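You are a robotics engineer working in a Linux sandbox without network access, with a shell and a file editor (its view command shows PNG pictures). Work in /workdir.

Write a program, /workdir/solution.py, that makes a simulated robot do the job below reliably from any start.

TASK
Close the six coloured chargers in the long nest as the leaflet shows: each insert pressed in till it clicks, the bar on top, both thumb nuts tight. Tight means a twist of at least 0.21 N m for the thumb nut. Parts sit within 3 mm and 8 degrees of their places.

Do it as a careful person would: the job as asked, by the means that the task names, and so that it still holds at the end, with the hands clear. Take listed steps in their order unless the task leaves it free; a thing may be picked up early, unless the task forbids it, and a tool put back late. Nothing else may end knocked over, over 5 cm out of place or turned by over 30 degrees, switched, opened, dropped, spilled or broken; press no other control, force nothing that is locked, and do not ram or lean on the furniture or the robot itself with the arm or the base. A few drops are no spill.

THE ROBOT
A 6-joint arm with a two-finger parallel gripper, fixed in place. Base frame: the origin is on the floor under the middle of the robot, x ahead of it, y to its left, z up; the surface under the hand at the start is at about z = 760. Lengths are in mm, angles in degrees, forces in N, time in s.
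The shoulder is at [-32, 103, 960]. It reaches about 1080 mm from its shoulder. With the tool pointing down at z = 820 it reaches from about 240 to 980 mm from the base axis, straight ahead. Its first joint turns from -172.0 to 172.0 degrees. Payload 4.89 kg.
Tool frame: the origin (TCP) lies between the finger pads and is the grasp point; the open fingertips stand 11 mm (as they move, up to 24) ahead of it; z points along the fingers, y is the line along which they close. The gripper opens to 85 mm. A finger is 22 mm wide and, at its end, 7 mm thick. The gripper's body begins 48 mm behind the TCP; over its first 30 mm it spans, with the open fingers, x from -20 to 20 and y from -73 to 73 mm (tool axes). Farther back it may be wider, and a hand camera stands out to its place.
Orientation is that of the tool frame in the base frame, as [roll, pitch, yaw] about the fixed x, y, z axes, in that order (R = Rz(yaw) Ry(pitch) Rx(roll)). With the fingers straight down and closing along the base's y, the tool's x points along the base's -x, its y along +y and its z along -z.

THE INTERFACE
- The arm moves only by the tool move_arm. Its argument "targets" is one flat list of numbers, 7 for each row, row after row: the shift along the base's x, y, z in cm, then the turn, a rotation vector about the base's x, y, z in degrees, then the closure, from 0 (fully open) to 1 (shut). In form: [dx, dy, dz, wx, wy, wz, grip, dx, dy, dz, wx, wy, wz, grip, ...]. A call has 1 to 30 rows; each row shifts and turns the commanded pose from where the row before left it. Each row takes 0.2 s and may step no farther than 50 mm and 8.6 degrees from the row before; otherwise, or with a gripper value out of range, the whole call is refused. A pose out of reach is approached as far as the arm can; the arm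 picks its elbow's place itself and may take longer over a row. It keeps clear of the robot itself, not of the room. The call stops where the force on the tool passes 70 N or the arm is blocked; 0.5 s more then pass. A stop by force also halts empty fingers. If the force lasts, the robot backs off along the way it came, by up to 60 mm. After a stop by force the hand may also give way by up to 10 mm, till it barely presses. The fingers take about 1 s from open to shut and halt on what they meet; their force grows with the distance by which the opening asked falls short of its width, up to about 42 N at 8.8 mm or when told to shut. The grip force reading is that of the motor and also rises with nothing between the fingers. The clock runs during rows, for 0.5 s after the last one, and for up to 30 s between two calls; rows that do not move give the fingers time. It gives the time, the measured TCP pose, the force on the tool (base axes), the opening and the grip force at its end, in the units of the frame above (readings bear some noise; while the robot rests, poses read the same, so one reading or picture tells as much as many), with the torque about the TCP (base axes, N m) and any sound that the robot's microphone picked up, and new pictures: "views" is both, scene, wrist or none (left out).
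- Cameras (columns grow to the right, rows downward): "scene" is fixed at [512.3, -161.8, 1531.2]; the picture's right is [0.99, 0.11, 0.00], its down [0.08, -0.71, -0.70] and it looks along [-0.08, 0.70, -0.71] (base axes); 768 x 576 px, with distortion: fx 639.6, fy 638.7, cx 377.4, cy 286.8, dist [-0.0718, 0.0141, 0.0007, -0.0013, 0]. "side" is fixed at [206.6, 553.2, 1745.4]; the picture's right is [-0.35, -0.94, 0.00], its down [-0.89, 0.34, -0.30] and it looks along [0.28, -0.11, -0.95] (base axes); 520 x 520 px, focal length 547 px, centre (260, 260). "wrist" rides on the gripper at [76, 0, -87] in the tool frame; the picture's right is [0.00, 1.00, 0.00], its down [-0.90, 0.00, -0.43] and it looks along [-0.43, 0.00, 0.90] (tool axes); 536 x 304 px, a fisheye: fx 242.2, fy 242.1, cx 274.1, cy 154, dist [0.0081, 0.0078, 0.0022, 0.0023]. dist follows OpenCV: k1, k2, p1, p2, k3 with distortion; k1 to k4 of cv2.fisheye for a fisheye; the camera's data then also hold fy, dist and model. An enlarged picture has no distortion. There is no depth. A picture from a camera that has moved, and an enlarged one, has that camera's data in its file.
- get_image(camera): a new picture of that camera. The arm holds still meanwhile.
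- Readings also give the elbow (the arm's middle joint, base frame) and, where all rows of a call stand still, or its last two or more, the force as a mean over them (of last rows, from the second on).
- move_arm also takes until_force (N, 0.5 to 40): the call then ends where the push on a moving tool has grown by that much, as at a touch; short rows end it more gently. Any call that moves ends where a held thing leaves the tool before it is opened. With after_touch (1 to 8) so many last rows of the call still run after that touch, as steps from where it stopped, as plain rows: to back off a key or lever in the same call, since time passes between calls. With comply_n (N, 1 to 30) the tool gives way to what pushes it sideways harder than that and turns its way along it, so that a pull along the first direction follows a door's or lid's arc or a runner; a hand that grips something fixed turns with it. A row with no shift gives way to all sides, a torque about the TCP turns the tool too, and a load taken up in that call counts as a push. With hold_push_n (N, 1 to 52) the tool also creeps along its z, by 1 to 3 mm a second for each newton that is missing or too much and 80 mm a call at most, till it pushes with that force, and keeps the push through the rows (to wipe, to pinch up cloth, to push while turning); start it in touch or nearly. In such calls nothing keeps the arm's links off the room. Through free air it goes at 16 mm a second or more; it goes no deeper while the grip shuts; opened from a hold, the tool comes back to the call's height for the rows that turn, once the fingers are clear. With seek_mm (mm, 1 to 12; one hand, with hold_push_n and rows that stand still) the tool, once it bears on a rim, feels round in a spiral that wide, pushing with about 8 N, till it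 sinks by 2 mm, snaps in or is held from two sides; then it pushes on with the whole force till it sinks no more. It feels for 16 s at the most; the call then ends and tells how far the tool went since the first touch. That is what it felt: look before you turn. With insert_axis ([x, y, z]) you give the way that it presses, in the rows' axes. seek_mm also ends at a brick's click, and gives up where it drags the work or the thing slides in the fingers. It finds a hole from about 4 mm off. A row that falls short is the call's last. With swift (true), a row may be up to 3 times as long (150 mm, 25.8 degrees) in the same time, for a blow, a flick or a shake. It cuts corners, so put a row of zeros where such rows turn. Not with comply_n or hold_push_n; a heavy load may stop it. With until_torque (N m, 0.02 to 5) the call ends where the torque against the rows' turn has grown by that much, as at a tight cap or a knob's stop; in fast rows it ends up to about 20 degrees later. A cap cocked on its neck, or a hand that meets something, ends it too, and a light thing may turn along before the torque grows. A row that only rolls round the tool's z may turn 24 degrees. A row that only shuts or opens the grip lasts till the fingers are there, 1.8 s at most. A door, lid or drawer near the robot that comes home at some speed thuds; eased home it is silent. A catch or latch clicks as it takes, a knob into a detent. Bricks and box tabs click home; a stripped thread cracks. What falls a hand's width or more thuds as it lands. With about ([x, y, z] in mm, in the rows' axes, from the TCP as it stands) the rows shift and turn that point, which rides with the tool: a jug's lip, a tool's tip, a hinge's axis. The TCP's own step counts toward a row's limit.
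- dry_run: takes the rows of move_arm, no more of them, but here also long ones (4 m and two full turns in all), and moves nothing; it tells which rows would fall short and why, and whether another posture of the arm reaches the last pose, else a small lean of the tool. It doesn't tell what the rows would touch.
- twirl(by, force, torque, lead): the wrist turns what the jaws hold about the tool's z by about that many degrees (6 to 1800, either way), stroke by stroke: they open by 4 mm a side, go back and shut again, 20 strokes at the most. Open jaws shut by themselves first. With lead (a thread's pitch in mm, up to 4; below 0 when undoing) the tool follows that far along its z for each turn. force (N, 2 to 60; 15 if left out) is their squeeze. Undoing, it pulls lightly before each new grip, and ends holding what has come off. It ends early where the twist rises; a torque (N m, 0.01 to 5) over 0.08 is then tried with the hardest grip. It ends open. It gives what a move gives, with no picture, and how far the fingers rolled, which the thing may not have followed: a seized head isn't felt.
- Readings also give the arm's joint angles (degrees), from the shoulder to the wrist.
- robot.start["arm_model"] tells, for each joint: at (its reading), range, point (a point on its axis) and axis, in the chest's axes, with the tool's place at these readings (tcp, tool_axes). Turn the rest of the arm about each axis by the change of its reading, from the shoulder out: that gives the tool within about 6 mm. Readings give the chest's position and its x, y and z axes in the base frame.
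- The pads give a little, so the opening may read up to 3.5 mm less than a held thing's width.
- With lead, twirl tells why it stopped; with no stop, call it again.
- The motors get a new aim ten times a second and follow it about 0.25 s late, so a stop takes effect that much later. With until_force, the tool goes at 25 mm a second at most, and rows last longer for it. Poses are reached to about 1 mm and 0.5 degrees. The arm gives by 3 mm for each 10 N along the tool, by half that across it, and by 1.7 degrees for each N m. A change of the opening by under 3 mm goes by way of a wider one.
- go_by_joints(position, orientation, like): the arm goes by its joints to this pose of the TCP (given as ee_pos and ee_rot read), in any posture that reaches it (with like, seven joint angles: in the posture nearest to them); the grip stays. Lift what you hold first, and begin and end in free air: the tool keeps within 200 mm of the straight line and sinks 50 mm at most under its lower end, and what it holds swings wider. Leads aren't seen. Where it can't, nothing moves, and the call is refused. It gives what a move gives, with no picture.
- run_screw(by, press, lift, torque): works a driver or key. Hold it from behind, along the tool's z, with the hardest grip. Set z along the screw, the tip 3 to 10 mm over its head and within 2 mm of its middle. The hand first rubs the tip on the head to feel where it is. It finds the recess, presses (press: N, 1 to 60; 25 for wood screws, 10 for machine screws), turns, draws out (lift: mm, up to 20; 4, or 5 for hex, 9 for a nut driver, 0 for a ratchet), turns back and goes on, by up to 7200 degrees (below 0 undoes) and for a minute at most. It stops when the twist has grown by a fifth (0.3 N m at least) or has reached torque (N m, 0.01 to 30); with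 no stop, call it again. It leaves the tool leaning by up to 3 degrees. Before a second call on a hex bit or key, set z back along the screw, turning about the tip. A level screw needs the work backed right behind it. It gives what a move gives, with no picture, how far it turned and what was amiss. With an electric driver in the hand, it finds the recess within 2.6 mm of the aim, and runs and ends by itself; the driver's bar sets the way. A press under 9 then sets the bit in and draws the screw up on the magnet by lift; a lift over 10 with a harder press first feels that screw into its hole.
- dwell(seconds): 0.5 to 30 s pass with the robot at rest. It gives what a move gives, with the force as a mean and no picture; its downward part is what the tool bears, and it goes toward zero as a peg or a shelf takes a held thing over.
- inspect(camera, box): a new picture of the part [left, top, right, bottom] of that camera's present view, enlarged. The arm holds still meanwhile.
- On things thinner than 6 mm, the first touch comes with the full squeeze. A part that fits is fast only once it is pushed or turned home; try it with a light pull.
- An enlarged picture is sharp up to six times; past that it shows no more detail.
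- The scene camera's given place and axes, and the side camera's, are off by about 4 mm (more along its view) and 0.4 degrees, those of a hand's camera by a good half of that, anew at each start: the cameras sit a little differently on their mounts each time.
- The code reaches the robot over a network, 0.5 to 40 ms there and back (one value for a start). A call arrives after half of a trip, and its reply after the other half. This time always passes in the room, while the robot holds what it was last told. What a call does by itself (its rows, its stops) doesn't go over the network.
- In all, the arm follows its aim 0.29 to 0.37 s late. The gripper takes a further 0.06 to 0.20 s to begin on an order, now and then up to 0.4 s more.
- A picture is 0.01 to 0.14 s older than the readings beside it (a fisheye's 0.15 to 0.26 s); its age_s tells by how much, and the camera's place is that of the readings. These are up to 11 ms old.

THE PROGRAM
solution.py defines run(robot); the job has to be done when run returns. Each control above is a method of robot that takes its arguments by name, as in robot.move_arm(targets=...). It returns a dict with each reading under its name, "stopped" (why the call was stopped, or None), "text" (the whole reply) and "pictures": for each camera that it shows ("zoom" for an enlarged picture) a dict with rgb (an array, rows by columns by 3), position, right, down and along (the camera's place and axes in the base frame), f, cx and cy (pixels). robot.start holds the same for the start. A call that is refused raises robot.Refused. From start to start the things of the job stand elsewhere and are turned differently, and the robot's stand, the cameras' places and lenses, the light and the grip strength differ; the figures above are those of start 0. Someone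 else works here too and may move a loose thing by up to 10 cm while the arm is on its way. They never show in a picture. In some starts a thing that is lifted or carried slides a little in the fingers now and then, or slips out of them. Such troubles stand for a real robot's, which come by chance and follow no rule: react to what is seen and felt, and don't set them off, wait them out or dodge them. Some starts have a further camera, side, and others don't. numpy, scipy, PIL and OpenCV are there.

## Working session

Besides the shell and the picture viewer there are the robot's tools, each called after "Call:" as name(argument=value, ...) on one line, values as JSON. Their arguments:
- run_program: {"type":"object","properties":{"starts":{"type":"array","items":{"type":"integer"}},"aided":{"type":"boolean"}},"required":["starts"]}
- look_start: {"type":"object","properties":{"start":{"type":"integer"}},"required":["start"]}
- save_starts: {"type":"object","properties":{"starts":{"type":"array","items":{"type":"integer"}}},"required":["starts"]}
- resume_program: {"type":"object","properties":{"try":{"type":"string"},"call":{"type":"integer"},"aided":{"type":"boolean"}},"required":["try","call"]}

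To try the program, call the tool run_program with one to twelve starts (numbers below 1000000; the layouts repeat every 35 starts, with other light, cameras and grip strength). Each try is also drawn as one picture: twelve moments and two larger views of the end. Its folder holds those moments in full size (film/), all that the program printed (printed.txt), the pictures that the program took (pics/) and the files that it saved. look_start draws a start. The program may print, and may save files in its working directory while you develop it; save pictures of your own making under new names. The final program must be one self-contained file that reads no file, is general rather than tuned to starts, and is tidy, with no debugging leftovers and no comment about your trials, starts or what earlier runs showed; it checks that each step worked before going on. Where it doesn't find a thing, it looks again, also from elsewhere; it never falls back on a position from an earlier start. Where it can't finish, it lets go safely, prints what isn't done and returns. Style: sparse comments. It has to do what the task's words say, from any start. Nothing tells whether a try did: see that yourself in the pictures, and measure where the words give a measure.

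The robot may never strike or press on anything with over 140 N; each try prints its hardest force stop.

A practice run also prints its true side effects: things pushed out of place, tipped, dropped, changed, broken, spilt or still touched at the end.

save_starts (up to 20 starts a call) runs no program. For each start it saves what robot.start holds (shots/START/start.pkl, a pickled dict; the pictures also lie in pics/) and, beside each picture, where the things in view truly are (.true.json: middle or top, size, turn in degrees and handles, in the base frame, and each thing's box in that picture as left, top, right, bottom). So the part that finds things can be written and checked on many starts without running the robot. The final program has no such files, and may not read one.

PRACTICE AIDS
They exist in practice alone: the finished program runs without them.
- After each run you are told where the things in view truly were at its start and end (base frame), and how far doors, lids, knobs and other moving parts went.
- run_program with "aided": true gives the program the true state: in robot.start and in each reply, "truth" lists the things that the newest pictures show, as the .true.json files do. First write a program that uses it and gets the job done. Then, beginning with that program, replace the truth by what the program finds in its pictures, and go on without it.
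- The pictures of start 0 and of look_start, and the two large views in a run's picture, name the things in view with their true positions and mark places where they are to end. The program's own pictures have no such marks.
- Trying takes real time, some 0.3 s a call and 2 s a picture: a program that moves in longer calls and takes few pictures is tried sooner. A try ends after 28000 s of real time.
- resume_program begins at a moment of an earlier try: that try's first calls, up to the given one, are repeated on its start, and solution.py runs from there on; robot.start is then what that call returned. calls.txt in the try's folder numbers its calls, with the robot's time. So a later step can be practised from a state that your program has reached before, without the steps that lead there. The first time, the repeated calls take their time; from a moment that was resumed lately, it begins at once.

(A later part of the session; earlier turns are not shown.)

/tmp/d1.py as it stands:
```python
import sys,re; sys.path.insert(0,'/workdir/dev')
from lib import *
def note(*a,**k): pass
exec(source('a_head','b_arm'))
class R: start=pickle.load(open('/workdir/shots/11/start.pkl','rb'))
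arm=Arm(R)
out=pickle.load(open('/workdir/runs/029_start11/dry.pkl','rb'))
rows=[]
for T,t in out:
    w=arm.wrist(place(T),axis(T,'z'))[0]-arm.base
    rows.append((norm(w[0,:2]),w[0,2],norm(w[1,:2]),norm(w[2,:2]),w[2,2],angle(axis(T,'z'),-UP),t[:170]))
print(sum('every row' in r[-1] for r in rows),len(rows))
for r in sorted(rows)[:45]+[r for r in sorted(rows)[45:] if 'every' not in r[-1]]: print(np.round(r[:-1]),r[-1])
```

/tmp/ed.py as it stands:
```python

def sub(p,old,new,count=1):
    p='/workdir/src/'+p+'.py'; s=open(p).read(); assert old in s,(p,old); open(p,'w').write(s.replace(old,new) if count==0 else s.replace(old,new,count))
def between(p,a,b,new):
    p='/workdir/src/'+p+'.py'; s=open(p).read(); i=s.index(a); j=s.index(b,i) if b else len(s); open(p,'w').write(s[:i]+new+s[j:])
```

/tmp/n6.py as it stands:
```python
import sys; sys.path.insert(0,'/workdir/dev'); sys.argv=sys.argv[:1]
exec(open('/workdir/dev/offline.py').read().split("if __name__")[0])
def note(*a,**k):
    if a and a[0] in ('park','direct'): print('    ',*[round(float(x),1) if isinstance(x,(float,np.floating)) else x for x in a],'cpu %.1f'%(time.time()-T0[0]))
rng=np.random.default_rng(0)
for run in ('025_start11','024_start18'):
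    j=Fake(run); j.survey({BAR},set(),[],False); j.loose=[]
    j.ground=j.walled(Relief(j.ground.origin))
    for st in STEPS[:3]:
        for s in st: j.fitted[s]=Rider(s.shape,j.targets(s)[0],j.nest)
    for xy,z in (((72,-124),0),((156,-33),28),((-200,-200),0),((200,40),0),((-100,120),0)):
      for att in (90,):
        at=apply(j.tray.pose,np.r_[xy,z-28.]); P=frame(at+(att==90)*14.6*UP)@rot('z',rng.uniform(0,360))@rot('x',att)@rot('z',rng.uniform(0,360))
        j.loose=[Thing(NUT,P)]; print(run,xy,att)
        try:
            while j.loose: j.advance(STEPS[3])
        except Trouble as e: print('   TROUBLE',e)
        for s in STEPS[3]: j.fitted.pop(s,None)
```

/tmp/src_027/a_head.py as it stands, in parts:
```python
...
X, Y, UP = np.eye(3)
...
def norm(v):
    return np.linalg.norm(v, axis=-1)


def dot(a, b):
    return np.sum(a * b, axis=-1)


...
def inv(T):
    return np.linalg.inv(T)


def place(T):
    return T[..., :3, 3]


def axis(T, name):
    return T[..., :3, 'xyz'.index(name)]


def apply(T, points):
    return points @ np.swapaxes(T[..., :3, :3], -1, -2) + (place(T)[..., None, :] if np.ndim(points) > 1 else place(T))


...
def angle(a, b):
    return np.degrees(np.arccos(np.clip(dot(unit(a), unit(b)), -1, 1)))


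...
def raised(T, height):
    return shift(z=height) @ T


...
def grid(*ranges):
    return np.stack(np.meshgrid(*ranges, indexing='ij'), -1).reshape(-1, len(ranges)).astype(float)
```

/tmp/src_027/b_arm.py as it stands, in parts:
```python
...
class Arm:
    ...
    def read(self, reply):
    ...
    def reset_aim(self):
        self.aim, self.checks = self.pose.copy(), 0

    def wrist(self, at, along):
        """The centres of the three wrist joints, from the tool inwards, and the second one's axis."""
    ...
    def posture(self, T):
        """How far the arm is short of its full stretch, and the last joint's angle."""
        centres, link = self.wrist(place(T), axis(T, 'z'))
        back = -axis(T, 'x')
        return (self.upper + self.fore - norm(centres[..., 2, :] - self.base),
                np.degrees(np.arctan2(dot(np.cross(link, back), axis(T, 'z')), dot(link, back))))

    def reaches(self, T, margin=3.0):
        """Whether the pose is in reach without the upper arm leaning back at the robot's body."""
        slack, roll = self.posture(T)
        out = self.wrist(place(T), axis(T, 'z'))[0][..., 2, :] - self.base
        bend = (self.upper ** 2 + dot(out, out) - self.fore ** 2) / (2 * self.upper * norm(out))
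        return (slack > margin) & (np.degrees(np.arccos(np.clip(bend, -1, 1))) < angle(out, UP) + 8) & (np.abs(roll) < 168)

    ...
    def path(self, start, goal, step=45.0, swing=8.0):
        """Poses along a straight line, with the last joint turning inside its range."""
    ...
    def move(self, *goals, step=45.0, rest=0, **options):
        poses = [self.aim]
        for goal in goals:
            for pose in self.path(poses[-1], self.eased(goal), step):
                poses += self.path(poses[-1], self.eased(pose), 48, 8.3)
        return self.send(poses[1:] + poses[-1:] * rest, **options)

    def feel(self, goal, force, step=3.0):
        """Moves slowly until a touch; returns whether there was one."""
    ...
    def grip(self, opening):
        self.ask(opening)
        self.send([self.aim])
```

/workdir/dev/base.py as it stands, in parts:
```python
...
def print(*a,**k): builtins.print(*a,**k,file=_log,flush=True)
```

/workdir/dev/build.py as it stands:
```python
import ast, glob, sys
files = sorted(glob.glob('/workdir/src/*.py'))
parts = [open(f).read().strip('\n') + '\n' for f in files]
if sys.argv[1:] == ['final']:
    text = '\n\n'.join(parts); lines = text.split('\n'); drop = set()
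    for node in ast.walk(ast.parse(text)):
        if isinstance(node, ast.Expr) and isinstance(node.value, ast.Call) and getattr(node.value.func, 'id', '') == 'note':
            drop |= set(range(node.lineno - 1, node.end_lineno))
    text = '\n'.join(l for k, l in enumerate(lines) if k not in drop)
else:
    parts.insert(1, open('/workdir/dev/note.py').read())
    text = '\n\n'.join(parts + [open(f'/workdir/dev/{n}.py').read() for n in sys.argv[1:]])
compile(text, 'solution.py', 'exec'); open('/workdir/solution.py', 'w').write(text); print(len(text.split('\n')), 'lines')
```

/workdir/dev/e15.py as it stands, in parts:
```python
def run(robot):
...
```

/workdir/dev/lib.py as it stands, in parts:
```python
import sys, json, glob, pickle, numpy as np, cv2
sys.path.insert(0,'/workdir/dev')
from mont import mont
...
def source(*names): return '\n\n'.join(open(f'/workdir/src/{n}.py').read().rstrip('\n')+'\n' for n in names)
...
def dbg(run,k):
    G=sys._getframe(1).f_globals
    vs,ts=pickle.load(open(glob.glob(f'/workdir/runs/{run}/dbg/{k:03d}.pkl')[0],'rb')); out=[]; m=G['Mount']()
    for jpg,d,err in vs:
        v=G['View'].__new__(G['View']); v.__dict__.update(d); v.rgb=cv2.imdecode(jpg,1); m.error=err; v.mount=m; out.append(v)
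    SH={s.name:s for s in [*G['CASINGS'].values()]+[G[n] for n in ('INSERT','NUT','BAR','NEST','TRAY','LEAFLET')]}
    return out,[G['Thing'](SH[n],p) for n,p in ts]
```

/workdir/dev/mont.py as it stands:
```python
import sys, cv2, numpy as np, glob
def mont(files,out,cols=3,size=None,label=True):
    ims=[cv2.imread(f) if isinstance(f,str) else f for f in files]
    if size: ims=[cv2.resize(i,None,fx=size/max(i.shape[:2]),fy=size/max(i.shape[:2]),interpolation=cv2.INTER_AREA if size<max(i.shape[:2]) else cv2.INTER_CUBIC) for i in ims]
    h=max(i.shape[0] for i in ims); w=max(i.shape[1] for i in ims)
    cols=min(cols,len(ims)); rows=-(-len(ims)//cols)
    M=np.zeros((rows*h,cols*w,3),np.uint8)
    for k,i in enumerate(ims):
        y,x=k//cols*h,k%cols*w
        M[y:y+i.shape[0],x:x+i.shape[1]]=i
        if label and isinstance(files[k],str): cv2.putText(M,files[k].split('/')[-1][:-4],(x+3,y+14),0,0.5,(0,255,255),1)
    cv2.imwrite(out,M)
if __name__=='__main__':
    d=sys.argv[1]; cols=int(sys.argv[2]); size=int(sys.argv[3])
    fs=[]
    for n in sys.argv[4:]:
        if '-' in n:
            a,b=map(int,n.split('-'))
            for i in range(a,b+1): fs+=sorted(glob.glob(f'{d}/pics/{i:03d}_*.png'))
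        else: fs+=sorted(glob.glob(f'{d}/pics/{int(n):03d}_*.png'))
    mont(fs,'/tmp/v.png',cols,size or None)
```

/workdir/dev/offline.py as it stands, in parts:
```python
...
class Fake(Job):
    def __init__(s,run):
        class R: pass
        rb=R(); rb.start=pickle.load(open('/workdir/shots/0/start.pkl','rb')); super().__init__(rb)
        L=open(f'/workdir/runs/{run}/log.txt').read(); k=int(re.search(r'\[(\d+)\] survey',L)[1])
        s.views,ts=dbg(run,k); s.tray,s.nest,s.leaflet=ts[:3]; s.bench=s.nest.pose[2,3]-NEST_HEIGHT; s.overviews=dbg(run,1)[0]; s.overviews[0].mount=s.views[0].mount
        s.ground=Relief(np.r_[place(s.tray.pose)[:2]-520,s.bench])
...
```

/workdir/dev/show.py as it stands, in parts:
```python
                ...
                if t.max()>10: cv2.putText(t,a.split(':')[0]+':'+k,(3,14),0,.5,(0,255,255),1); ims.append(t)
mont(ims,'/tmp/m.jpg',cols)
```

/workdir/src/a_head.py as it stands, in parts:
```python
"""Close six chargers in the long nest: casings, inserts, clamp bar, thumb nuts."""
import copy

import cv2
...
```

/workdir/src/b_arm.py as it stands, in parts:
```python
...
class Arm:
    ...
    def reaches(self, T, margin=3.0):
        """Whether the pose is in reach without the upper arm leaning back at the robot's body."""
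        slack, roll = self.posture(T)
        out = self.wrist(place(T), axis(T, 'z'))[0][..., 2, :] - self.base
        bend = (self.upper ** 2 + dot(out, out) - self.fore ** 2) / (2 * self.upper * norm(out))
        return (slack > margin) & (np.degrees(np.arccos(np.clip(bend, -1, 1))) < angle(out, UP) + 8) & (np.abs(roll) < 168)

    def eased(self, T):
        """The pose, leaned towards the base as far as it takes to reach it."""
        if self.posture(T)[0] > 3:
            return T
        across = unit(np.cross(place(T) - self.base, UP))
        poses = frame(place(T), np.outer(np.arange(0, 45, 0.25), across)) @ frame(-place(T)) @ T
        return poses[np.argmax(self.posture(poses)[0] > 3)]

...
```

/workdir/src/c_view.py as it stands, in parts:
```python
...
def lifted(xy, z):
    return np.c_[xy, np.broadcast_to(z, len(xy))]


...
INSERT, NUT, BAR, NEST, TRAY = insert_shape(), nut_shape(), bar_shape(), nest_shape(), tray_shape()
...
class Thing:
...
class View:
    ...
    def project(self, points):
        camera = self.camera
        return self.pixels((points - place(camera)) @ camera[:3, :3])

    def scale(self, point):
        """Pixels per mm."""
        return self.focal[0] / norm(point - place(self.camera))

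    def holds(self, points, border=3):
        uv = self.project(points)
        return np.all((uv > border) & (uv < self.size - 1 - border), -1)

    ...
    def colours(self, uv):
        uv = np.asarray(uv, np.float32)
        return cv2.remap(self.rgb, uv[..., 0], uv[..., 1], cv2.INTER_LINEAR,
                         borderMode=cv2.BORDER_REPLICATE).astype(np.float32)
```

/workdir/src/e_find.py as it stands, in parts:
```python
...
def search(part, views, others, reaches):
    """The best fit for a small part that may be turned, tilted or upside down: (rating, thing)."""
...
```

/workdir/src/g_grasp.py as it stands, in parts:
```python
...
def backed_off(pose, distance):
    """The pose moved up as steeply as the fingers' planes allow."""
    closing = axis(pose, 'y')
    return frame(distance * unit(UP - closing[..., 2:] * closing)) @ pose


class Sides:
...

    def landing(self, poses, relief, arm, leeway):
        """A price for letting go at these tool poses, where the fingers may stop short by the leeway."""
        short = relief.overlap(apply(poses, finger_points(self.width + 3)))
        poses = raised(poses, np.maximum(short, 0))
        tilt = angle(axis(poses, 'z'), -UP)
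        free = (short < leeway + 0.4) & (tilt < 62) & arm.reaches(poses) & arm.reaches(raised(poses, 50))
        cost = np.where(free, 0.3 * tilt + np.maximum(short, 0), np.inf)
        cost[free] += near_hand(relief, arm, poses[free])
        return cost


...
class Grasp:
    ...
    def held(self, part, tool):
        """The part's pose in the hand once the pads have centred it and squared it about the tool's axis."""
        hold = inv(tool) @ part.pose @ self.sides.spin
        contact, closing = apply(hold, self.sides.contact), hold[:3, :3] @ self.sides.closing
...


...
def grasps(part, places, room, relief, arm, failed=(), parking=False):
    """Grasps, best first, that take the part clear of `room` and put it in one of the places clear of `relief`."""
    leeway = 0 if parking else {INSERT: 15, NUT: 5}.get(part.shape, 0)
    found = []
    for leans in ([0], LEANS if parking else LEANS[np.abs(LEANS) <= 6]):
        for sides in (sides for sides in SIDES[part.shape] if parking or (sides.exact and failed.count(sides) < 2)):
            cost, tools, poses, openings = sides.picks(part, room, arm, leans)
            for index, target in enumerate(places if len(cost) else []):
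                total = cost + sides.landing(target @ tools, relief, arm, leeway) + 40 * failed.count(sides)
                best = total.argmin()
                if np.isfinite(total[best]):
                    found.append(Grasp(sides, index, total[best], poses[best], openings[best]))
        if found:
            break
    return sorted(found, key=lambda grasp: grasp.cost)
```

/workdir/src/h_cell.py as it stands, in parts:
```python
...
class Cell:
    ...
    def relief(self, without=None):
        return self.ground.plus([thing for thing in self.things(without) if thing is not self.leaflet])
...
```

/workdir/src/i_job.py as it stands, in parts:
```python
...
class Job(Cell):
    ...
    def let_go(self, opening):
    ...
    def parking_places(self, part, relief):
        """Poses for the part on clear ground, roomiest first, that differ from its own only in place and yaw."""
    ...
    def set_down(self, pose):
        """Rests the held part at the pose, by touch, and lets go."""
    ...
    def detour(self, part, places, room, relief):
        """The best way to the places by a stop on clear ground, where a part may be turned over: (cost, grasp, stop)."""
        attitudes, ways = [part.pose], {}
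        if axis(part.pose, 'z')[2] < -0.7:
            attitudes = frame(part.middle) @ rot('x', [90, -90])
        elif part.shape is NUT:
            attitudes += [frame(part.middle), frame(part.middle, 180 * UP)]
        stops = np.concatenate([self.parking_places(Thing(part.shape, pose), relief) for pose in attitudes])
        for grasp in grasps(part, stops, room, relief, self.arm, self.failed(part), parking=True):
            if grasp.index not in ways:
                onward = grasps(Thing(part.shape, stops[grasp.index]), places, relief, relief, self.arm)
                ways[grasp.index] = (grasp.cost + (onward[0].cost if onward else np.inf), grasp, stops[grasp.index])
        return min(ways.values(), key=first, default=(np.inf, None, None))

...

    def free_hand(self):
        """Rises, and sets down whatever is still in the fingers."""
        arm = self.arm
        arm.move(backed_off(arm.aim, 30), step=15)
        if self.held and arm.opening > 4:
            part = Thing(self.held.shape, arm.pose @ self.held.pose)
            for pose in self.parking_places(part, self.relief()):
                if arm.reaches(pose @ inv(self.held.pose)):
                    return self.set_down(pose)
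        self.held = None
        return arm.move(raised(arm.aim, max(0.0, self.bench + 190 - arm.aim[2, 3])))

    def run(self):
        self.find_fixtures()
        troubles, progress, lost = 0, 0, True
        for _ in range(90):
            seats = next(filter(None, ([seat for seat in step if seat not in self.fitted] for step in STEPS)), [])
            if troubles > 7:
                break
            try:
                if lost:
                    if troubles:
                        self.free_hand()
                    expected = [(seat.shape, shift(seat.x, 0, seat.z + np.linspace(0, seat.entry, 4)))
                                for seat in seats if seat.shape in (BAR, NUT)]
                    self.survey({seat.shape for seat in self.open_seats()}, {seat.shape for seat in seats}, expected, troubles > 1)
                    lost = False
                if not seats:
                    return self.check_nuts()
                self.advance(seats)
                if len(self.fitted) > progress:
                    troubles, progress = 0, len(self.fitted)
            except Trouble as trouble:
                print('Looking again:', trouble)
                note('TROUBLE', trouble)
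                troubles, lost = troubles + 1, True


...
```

```bash
cd /workdir && python3 - <<'E'
exec(open('/tmp/ed.py').read())
between('b_arm','''        """Whether the pose is in reach''','    def eased','''        """Whether the pose is in reach, with the wrist and the upper arm clear of the robot's body."""
        slack, roll = self.posture(T)
        out = self.wrist(place(T), axis(T, 'z'))[0][..., 2, :] - self.base
        bend = (self.upper ** 2 + dot(out, out) - self.fore ** 2) / (2 * self.upper * norm(out))
        clear = (norm(out[..., :2]) > 195) & (np.degrees(np.arccos(np.clip(bend, -1, 1))) < angle(out, UP) + 8)
        return (slack > margin) & clear & (np.abs(roll) < 168)

''')
sub('g_grasp',"def landing(self, poses, relief, arm, leeway):","def landing(self, poses, relief, arm, leeway, tilt_price=0.3):")
sub('g_grasp',"np.where(free, 0.3 * tilt + np.maximum","np.where(free, tilt_price * tilt + np.maximum")
sub('g_grasp',"    leeway = 0 if parking else {INSERT: 15, NUT: 5}.get(part.shape, 0)\n","    terms = [0] if parking else {INSERT: [15], NUT: [5, 2.0]}.get(part.shape, [0])\n")
sub('g_grasp',"relief, arm, leeway) + 40","relief, arm, *terms) + 40")
between('i_job',"    def free_hand(self):","    def run(self):",'''    def free_hand(self):
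        """Sets down whatever is still in the fingers, on clear ground if it can, and rises."""
        arm = self.arm
        arm.move(backed_off(arm.aim, 30), step=15)
        if self.held:
            poses = self.parking_places(Thing(self.held.shape, arm.pose @ self.held.pose), self.relief())
            for pose in poses[arm.reaches(poses @ inv(self.held.pose))][::3]:
                if self.held and arm.opening > 4:
                    with contextlib.suppress(Trouble):
                        self.set_down(pose)
        if self.held and arm.opening > 4:
            arm.feel(raised(arm.aim, self.bench - arm.aim[2, 3]), 3)
            self.let_go(arm.opening + 10)
        self.held = None
        arm.move(raised(arm.aim, max(0.0, self.bench + 190 - arm.aim[2, 3])))

''')
sub('a_head',"import copy\n","import contextlib\nimport copy\n")
E
cat >> /tmp/d1.py <<'E'
print('---')
for (T,t),r in zip(out,rows):
    ok=arm.reaches(T)&arm.reaches(raised(T,120))
    if ok and 'every' not in t: print(np.round(r[:-1]),t[:100], arm.posture(T), axis(T,'z'), place(T))
E
python3 /tmp/d1.py | sed -n '/^---/,$p'; python3 /tmp/n6.py 2>&1 | head -24
```

```text
---
[598. -43. 501. 483. -48.  60.] would fall short: row 5, 6 (row 5: the arm would meet the robot's body; short by 53.0 mm and 7.0 deg (np.float64(331.8578202525512), np.float64(53.429428448523566)) [ 0.36 -0.79 -0.49] [632.8  155.35 797.85]
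Still running in the background as job /tmp/bash_jobs.1000/bf5d2af666d0 (pid 8629).
```

```bash
kill -- -$(cat /tmp/bash_jobs.1000/bf5d2af666d0/pid); cd /workdir; timeout 100 python3 -u /tmp/n6.py 2>&1 | head -14
```

```text
025_start11 (72, -124) 90
     park 9 24.3 102.3 7.1 28.0 [355.89 299.13 774.81] cpu 22.9
```

```bash
cd /workdir && python3 - <<'E'
exec(open('/tmp/ed.py').read())
sub('i_job',"            if grasp.index not in ways:\n","            if grasp.index not in ways and all(grasp.cost + 5 < cost for cost, _, _ in ways.values()):\n")
E
sed -i 's/for att in (90,)/for att in (90,180)/; s/for xy,z in .*:/for xy,z in (((72,-124),0),((156,-33),28)):/' /tmp/n6.py; timeout 400 python3 -u /tmp/n6.py 2>&1 | head -40
```

```text
025_start11 (72, -124) 90
     park 9 24.3 102.3 7.1 28.0 [355.89 299.13 774.81] cpu 12.0
     park 4 27.0 27.0 60.0 41.7 [351.73 305.97 776.32] cpu 16.1
     direct thumb nut 1 1 0.0 0.0 41.7 cpu 2.4
025_start11 (72, -124) 180
     park 3 72.8 150.7 30.0 38.2 [355.89 299.13 774.92] cpu 7.8
     park 0 27.0 27.0 45.0 41.7 [295.14 419.09 776.32] cpu 15.5
     direct thumb nut 1 1 0.0 0.0 41.7 cpu 2.4
025_start11 (156, -33) 90
     park 2 27.2 27.2 38.3 41.7 [365.84 489.82 776.32] cpu 14.2
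     direct thumb nut 1 8 0.0 0.0 41.7 cpu 2.4
025_start11 (156, -33) 180
     park 5 35.0 113.0 52.5 41.7 [328.47 356.31 774.92] cpu 24.4
     park 0 27.0 27.0 45.0 41.7 [323.43 362.53 776.32] cpu 15.3
     direct thumb nut 1 1 0.0 0.0 41.7 cpu 2.3
024_start18 (72, -124) 90
     park 9 24.0 102.0 6.6 28.0 [581.81 277.95 774.38] cpu 9.1
     park 1 27.0 27.0 60.1 41.7 [712.65 157.83 775.88] cpu 14.5
     direct thumb nut 1 0 0.0 0.0 41.7 cpu 2.2
024_start18 (72, -124) 180
     look round [  72. -124.  -20.]
     park 7 84.0 162.0 30.0 35.2 [558.38 311.86 774.48] cpu 13.6
     park 0 27.0 27.0 45.0 41.7 [564.16 306.33 775.88] cpu 15.7
     direct thumb nut 1 1 0.0 0.0 41.7 cpu 2.3
024_start18 (156, -33) 90
     park 8 39.2 39.2 45.5 41.7 [606.59 263.9  775.88] cpu 13.6
     direct thumb nut 1 1 0.0 0.0 41.7 cpu 2.1
024_start18 (156, -33) 180
     park 8 35.0 113.0 52.5 41.7 [601.36 269.96 774.48] cpu 11.4
     park 0 27.0 27.0 45.0 41.7 [606.59 263.9  775.88] cpu 15.3
     direct thumb nut 1 1 0.0 0.0 41.7 cpu 2.3
```

```bash
cd /workdir && python3 dev/build.py
```

```text
1705 lines
```

Call:
run_program(starts=[11,16,3,5], aided=true)

```text
start 11: the program ran to its end; ended at 1127 s after 397 calls; force stops 0; side effects: none; picture: runs/030_start11/film.png
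truly, at the start (base frame, mm): closing nest middle [554.0, 255.0, 806.0], turned -63.0 degrees; blue casing middle [805.0, 490.0, 788.0], turned 154.0 degrees; red casing middle [520.0, 511.0, 793.0], turned 45.0 degrees; yellow casing middle [585.0, 445.0, 793.0], turned 45.0 degrees; yellow casing middle [683.0, 348.0, 793.0], turned 45.0 degrees; blue casing middle [553.0, 478.0, 793.0], turned 45.0 degrees; red casing middle [483.0, 664.0, 788.0], turned -36.0 degrees; clamp bar middle [695.0, 523.0, 792.0], turned -45.0 degrees; power insert middle [567.0, 557.0, 789.0], turned 45.0 degrees; power insert middle [734.0, 573.0, 767.0], turned 124.0 degrees; power insert middle [632.0, 492.0, 789.0], turned 45.0 degrees; power insert middle [665.0, 460.0, 789.0], turned 45.0 degrees; power insert middle [697.0, 427.0, 789.0], turned 45.0 degrees; power insert middle [730.0, 395.0, 789.0], turned 45.0 degrees; thumb nut middle [515.0, 563.0, 793.0], turned -45.0 degrees; thumb nut middle [735.0, 342.0, 793.0], turned -45.0 degrees
truly, at the end (base frame, mm): closing nest middle [552.0, 255.0, 806.0], turned -63.0 degrees; blue casing middle [577.0, 204.0, 796.0], turned 27.0 degrees; red casing middle [527.0, 306.0, 796.0], turned 27.0 degrees; yellow casing middle [559.0, 237.0, 796.0], turned 27.0 degrees; yellow casing middle [543.0, 271.0, 796.0], turned 26.0 degrees; blue casing middle [510.0, 339.0, 796.0], turned 24.0 degrees; red casing middle [594.0, 170.0, 796.0], turned -153.0 degrees; clamp bar middle [553.0, 255.0, 835.0], turned 116.0 degrees; power insert middle [559.0, 237.0, 808.0], turned 28.0 degrees; power insert middle [510.0, 339.0, 808.0], turned 23.0 degrees; power insert middle [577.0, 204.0, 808.0], turned 25.0 degrees; power insert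 middle [594.0, 170.0, 808.0], turned 26.0 degrees; power insert middle [543.0, 271.0, 808.0], turned 27.0 degrees; power insert middle [527.0, 306.0, 808.0], turned 26.0 degrees; thumb nut middle [616.0, 127.0, 849.0], turned -157.0 degrees; thumb nut middle [489.0, 382.0, 849.0], turned -158.0 degrees
Done: six chargers closed and clamped.

start 16: the program ran to its end; ended at 1225 s after 417 calls; force stops 0; side effects: none; picture: runs/030_start16/film.png
truly, at the start (base frame, mm): closing nest middle [456.0, 546.0, 806.0], turned -34.0 degrees; blue casing middle [686.0, 486.0, 793.0], turned 45.0 degrees; red casing middle [558.0, 733.0, 788.0], turned 30.0 degrees; yellow casing middle [621.0, 552.0, 793.0], turned 45.0 degrees; yellow casing middle [718.0, 454.0, 793.0], turned 45.0 degrees; blue casing middle [638.0, 326.0, 788.0], turned 63.0 degrees; red casing middle [763.0, 385.0, 788.0], turned -180.0 degrees; clamp bar middle [730.0, 629.0, 792.0], turned -45.0 degrees; power insert middle [602.0, 663.0, 789.0], turned 45.0 degrees; power insert middle [635.0, 631.0, 789.0], turned 45.0 degrees; power insert middle [668.0, 598.0, 789.0], turned 45.0 degrees; power insert middle [845.0, 591.0, 767.0], turned 49.0 degrees; power insert middle [628.0, 410.0, 767.0], turned -123.0 degrees; power insert middle [583.0, 370.0, 767.0], turned -55.0 degrees; thumb nut middle [537.0, 653.0, 796.0], turned 15.0 degrees; thumb nut middle [786.0, 456.0, 796.0], turned -62.0 degrees
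truly, at the end (base frame, mm): closing nest middle [456.0, 546.0, 806.0], turned -34.0 degrees; blue casing middle [377.0, 598.0, 796.0], turned 54.0 degrees; red casing middle [409.0, 578.0, 796.0], turned 56.0 degrees; yellow casing middle [471.0, 534.0, 796.0], turned 56.0 degrees; yellow casing middle [440.0, 556.0, 796.0], turned 56.0 degrees; blue casing middle [503.0, 513.0, 796.0], turned 57.0 degrees; red casing middle [536.0, 494.0, 796.0], turned -124.0 degrees; clamp bar middle [456.0, 546.0, 835.0], turned 146.0 degrees; power insert middle [503.0, 513.0, 808.0], turned 56.0 degrees; power insert middle [471.0, 534.0, 808.0], turned 57.0 degrees; power insert middle [536.0, 494.0, 808.0], turned 57.0 degrees; power insert middle [440.0, 556.0, 808.0], turned 57.0 degrees; power insert middle [377.0, 598.0, 808.0], turned 55.0 degrees; power insert middle [409.0, 578.0, 808.0], turned 56.0 degrees; thumb nut middle [574.0, 467.0, 849.0], turned -61.0 degrees; thumb nut middle [338.0, 625.0, 849.0], turned -149.0 degrees
Looking again: the insert is no longer there
Done: six chargers closed and clamped.

start 3: the program ran to its end; ended at 1186 s after 402 calls; force stops 0; side effects: none; picture: runs/030_start3/film.png
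truly, at the start (base frame, mm): closing nest middle [426.0, 535.0, 806.0], turned 136.0 degrees; blue casing middle [544.0, 786.0, 788.0], turned 35.0 degrees; red casing middle [520.0, 652.0, 793.0], turned 45.0 degrees; yellow casing middle [532.0, 560.0, 788.0], turned -57.0 degrees; yellow casing middle [688.0, 361.0, 788.0], turned -111.0 degrees; blue casing middle [595.0, 513.0, 788.0], turned 136.0 degrees; red casing middle [618.0, 554.0, 793.0], turned 45.0 degrees; clamp bar middle [695.0, 664.0, 792.0], turned -45.0 degrees; power insert middle [567.0, 699.0, 789.0], turned 45.0 degrees; power insert middle [600.0, 666.0, 789.0], turned 45.0 degrees; power insert middle [630.0, 437.0, 767.0], turned 152.0 degrees; power insert middle [665.0, 601.0, 789.0], turned 45.0 degrees; power insert middle [662.0, 787.0, 779.0], turned 120.0 degrees; power insert middle [796.0, 651.0, 779.0], turned 116.0 degrees; thumb nut middle [515.0, 704.0, 793.0], turned -45.0 degrees; thumb nut middle [735.0, 484.0, 793.0], turned -45.0 degrees
truly, at the end (base frame, mm): closing nest middle [426.0, 535.0, 806.0], turned 136.0 degrees; blue casing middle [385.0, 575.0, 796.0], turned -135.0 degrees; red casing middle [468.0, 495.0, 796.0], turned 46.0 degrees; yellow casing middle [439.0, 521.0, 796.0], turned 46.0 degrees; yellow casing middle [412.0, 548.0, 796.0], turned 46.0 degrees; blue casing middle [496.0, 469.0, 796.0], turned -134.0 degrees; red casing middle [358.0, 601.0, 796.0], turned 46.0 degrees; clamp bar middle [426.0, 535.0, 835.0], turned -44.0 degrees; power insert middle [412.0, 548.0, 808.0], turned -134.0 degrees; power insert middle [468.0, 495.0, 808.0], turned -135.0 degrees; power insert middle [385.0, 575.0, 808.0], turned -134.0 degrees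; power insert middle [496.0, 469.0, 808.0], turned -134.0 degrees; power insert middle [439.0, 521.0, 808.0], turned -135.0 degrees; power insert middle [358.0, 601.0, 808.0], turned -134.0 degrees; thumb nut middle [324.0, 634.0, 849.0], turned -75.0 degrees; thumb nut middle [528.0, 436.0, 849.0], turned -60.0 degrees
Done: six chargers closed and clamped.

start 5: the program ran to its end; ended at 1243 s after 428 calls; force stops 0; side effects: none; picture: runs/030_start5/film.png
truly, at the start (base frame, mm): closing nest middle [489.0, 420.0, 806.0], turned -47.0 degrees; blue casing middle [607.0, 478.0, 793.0], turned 46.0 degrees; red casing middle [671.0, 702.0, 788.0], turned -42.0 degrees; yellow casing middle [541.0, 542.0, 793.0], turned 46.0 degrees; yellow casing middle [640.0, 446.0, 793.0], turned 46.0 degrees; blue casing middle [508.0, 574.0, 793.0], turned 46.0 degrees; red casing middle [574.0, 510.0, 793.0], turned 46.0 degrees; clamp bar middle [649.0, 621.0, 792.0], turned -44.0 degrees; power insert middle [521.0, 654.0, 789.0], turned 46.0 degrees; power insert middle [706.0, 642.0, 767.0], turned 135.0 degrees; power insert middle [587.0, 590.0, 789.0], turned 46.0 degrees; power insert middle [620.0, 558.0, 789.0], turned 46.0 degrees; power insert middle [781.0, 585.0, 779.0], turned 77.0 degrees; power insert middle [672.0, 366.0, 767.0], turned 112.0 degrees; thumb nut middle [468.0, 659.0, 793.0], turned -44.0 degrees; thumb nut middle [440.0, 616.0, 796.0], turned -17.0 degrees
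truly, at the end (base frame, mm): closing nest middle [488.0, 420.0, 806.0], turned -47.0 degrees; blue casing middle [527.0, 379.0, 796.0], turned 42.0 degrees; red casing middle [554.0, 351.0, 796.0], turned -136.0 degrees; yellow casing middle [500.0, 406.0, 796.0], turned 43.0 degrees; yellow casing middle [475.0, 434.0, 796.0], turned 43.0 degrees; blue casing middle [423.0, 490.0, 796.0], turned 43.0 degrees; red casing middle [449.0, 462.0, 796.0], turned 43.0 degrees; clamp bar middle [488.0, 421.0, 835.0], turned 133.0 degrees; power insert middle [475.0, 434.0, 808.0], turned 43.0 degrees; power insert middle [554.0, 351.0, 808.0], turned 43.0 degrees; power insert middle [423.0, 490.0, 808.0], turned 43.0 degrees; power insert middle [449.0, 462.0, 808.0], turned 42.0 degrees; power insert middle [500.0, 406.0, 808.0], turned 43.0 degrees; power insert middle [527.0, 379.0, 808.0], turned 42.0 degrees; thumb nut middle [391.0, 524.0, 849.0], turned -136.0 degrees; thumb nut middle [586.0, 317.0, 849.0], turned 136.0 degrees
Done: six chargers closed and clamped.
```

```bash
cd /workdir && grep -B4 -A6 TROUBLE runs/030_start16/log.txt | grep -v "^      \." | cut -c1-220; grep -h "twirl\|pressed" runs/030_start11/log.txt | cut -c1-200
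```

```text
t=433 cpu=72  park 2 1.26 48.63 2.1 41.6 [425.85 350.41 767.53]
t=446 cpu=72 [043] last look 0.01 [ 0. -0.  0.] | truth power insert [44.57 40.27  0.  ] yaw -55.0 tilt 87
t=446 cpu=72  TROUBLE the insert is no longer there
t=340 cpu=63  pressed 15 -0.68 ['snap']
t=381 cpu=66  pressed 15 -0.58 ['snap']
t=422 cpu=69  pressed 15 -0.58 ['snap']
t=461 cpu=72  pressed 15 -0.48 ['snap']
t=502 cpu=75  pressed 15 -0.48 ['snap']
t=590 cpu=85  pressed 15 -0.48 ['snap']
t=732 cpu=90  twirl -3.05 None 7
t=797 cpu=90  twirl -1.75 None 6
t=834 cpu=90  twirl -0.75 the twist at the wrist rose to the torque asked for 4
t=973 cpu=97  twirl -2.05 None 7
t=1038 cpu=97  twirl -0.95 None 6
t=1074 cpu=97  twirl -0.95 the twist at the wrist rose to the torque asked for 4
t=1098 cpu=97  twirl -1.25 the twist at the wrist rose to the torque asked for 2
t=1122 cpu=98  twirl 0.65 the twist at the wrist rose to the torque asked for 2
```

View /workdir/runs/030_start3/film.png

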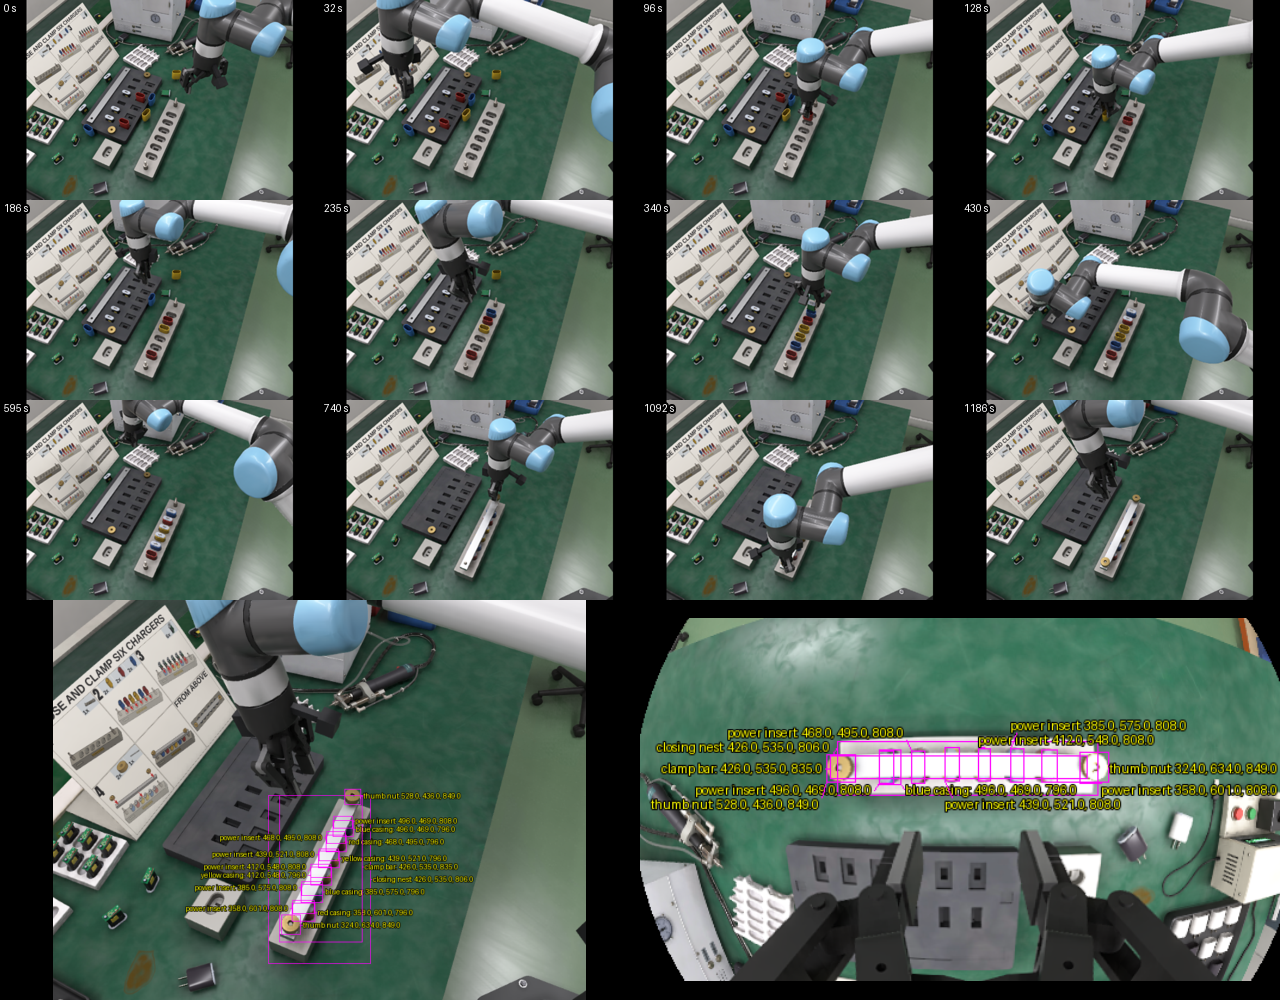

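```bash
cd /workdir && cat > /tmp/l1.py <<'E'
import sys,re; sys.path.insert(0,'/workdir/dev')
from lib import *
def note(*a,**k): pass
exec(source('a_head','b_arm','c_view','d_fit','e_find'))
ims=[]
for r in sorted(glob.glob('/workdir/runs/02[45]*')+glob.glob('/workdir/runs/030*')):
    r=r.split('/')[-1]; L=open(f'/workdir/runs/{r}/log.txt').read(); k=int(re.search(r'\[(\d+)\] survey',L)[1])
    vs,ts=dbg(r,k); leaf=ts[2]; vs+=dbg(r,1)[0]
    P=apply(leaf.pose,lifted(grid(np.arange(297,0,-1.),np.arange(-210,210,1.))[:,::-1],0))
    img=np.zeros((len(P),3),np.uint8); best=np.zeros(len(P))
    for v in vs:
        q=v.holds(P)*v.scale(leaf.middle); uv=v.project(P).reshape(297,420,2); c=v.colours(uv).reshape(-1,3)
        img[q>best]=c[q>best]; best=np.maximum(best,q)
    im=img.reshape(297,420,3)[...,::-1].copy(); cv2.putText(im,r,(3,14),0,.5,(0,0,255),1); ims.append(im)
mont(ims,'/tmp/m.jpg',4)
E
python3 /tmp/l1.py
```

```text
(no output)
```

View /tmp/m.jpg

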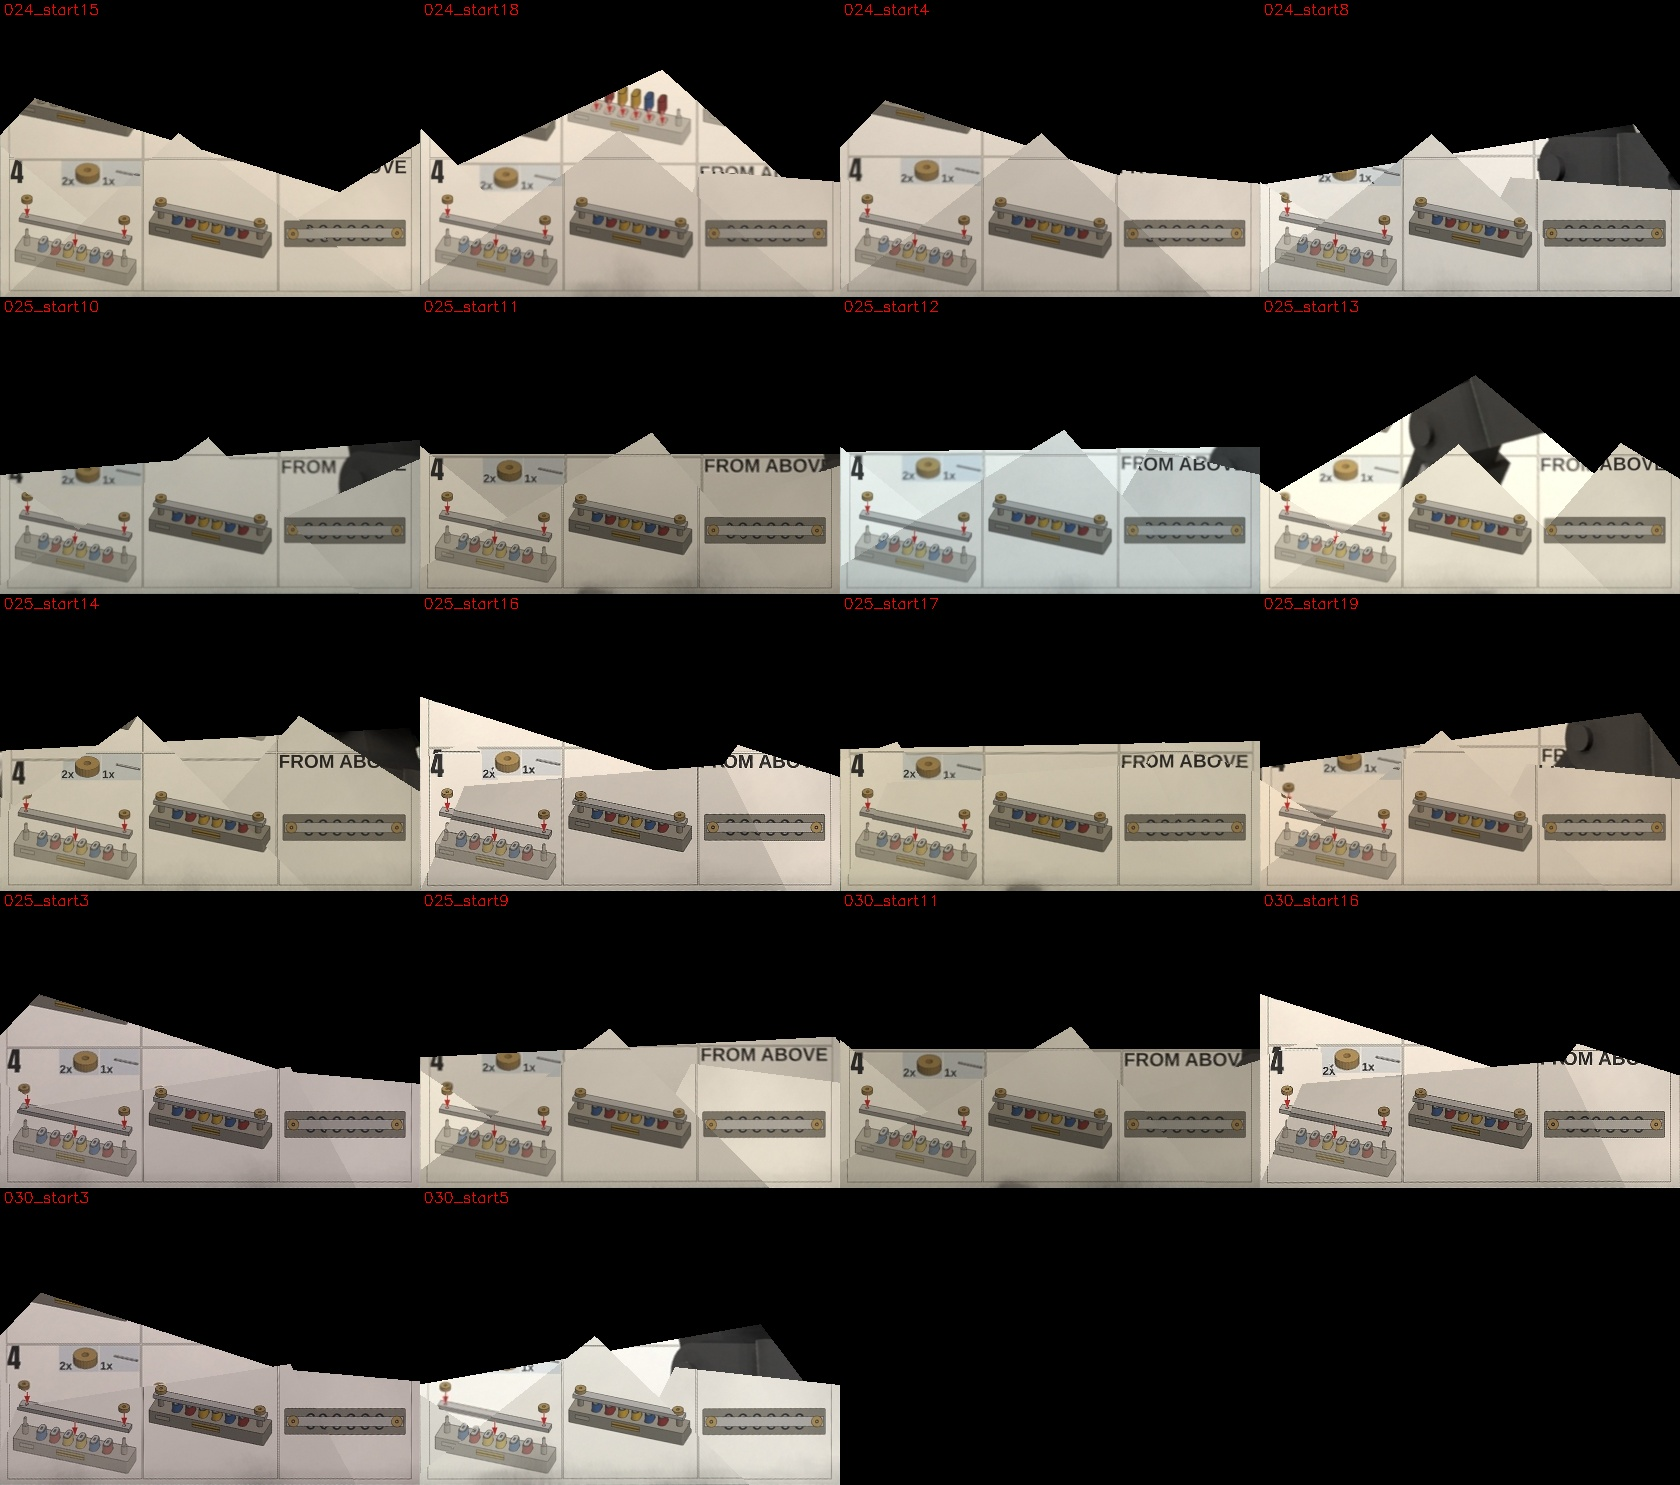

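```bash
cd /workdir && grep -H "\. t=.*left the tool" runs/0[12]*/log.txt runs/03*/log.txt | cut -c1-200; grep -H "TROUBLE" runs/02[45]*/log.txt | grep -v "025_start11\|025_start16\|025_start3" | cut -c1-160; cat runs/030_start5/printed.txt
```

```text
runs/020_start3/log.txt:      . t=834.7 [459.5, 552.8, 905.6] [178.9, 0.1, 135.6] err [33.11 17.74 12.02] F [-0.4, 0.6, 1.5] w 0.3 stopped in row 10: the held thing left the tool; the commanded pose i
runs/020_start3/log.txt:      . t=889.4 [428.0, 534.1, 890.6] [-179.9, 0.1, -44.6] err [-0.25  0.85 -1.31] F [0.1, -0.3, 0.2] w 0.0 stopped in row 10: the held thing left the tool; the commanded pose 
runs/023_start18/log.txt:      . t=563.2 [471.2, 559.5, 917.7] [-167.8, 17.4, -80.9] err [-86.88  68.68  40.03] F [-0.4, 1.0, -0.3] w 0.1 stopped in row 8: the held thing left the tool; the commanded 
runs/023_start6/log.txt:      . t=677.6 [450.9, 422.9, 859.6] [179.9, 48.0, -96.3] err [0.06 0.04 1.82] F [-0.4, 0.5, -0.1] w 0.2 stopped in row 2: the held thing left the tool; the commanded pose is 
runs/024_start15/log.txt:      . t=668.1 [455.2, 574.4, 928.9] [165.4, 12.7, 153.7] err [-106.77   98.37   47.5 ] F [1.8, -1.3, 0.5] w 0.0 stopped in row 11: the held thing left the tool; the commande
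runs/025_start11/log.txt:      . t=682.8 [561.3, 370.3, 907.1] [-179.7, 0.4, -134.8] err [ 71.57 -11.56  12.1 ] F [-1.0, 0.2, 1.1] w 0.0 stopped in row 10: the held thing left the tool; the commanded 
runs/025_start11/log.txt:      . t=944.6 [707.3, 323.2, 862.0] [-179.8, -0.4, -91.1] err [ 89.3  194.48 -34.54] F [-1.3, -0.3, 1.4] w 0.0 stopped in row 3: the held thing left the tool; the commanded 
runs/025_start16/log.txt:      . t=675.0 [449.3, 439.8, 904.8] [-135.1, -16.0, -110.5] err [  20.59 -123.41   17.96] F [-0.6, -0.1, 0.5] w 0.0 stopped in row 15: the held thing left the tool; the comm
runs/027_start11/log.txt:      . t=85.5 [524.4, 333.3, 883.3] [136.7, -4.6, -158.1] err [201.22   1.64  76.08] F [-0.2, 0.2, 0.7] w 0.0 stopped in row 14: the held thing left the tool; the commanded p
runs/027_start11/log.txt:      . t=191.3 [510.6, 536.5, 907.4] [-179.9, 0.6, 146.7] err [ 21.08 153.91  12.47] F [-0.3, -0.6, -0.1] w 0.1 stopped in row 7: the held thing left the tool; the commanded 
runs/024_start15/log.txt:t=668 cpu=98  TROUBLE stopped in row 11: the held thing left the tool; the commanded pose is now the measured one
runs/024_start18/log.txt:t=743 cpu=118  TROUBLE no bar was found that can be taken
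runs/024_start18/log.txt:t=791 cpu=132  TROUBLE no bar was found that can be taken
runs/024_start4/log.txt:t=673 cpu=108  TROUBLE the insert is no longer there
runs/024_start8/log.txt:t=582 cpu=91  TROUBLE the insert is no longer there
runs/024_start8/log.txt:t=840 cpu=143  TROUBLE no insert was found that can be taken
runs/024_start8/log.txt:t=970 cpu=179  TROUBLE no insert was found that can be taken
runs/024_start8/log.txt:t=1373 cpu=237  TROUBLE the thumb nut 1 is not tight
Done: six chargers closed and clamped.
```

```bash
cd /workdir && cat > dev/e16.py <<'E'
SEED, RATE = 1, {'bar': 0.4, 'thumb nut': 0.35, 'insert': 0.22}
_init, _travel, _send = Job.__init__, Job.travel, Arm.send
def init(job, robot):
    _init(job, robot); job.rng = np.random.default_rng([SEED, int(abs(robot.start['ee_pos'][1]) * 10)]); job.arm.drop = None; job.dropped = {}
def travel(job, goal, rest=0):
    if job.held and job.dropped.get(job.held.shape.name, 0) < 2 and job.rng.random() < RATE.get(job.held.shape.name, 0.2):
        job.arm.drop = job.rng.uniform(0.2, 0.85); name = job.held.shape.name; job.dropped[name] = job.dropped.get(name, 0) + 1
        note('DROP', name, job.arm.drop)
    return _travel(job, goal, rest)
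def send(arm, poses, **options):
    if getattr(arm, 'drop', None):
        k, arm.drop = max(2, int(arm.drop * len(poses))), None
        _send(arm, poses[:k]); arm.grip(arm.opening + 8); arm.grip(0); arm.reset_aim()
        return 'the held thing left the tool (test)'
    return _send(arm, poses, **options)
Job.__init__, Job.travel, Arm.send = init, travel, send
E
python3 dev/build.py e16
```

```text
1723 lines
```

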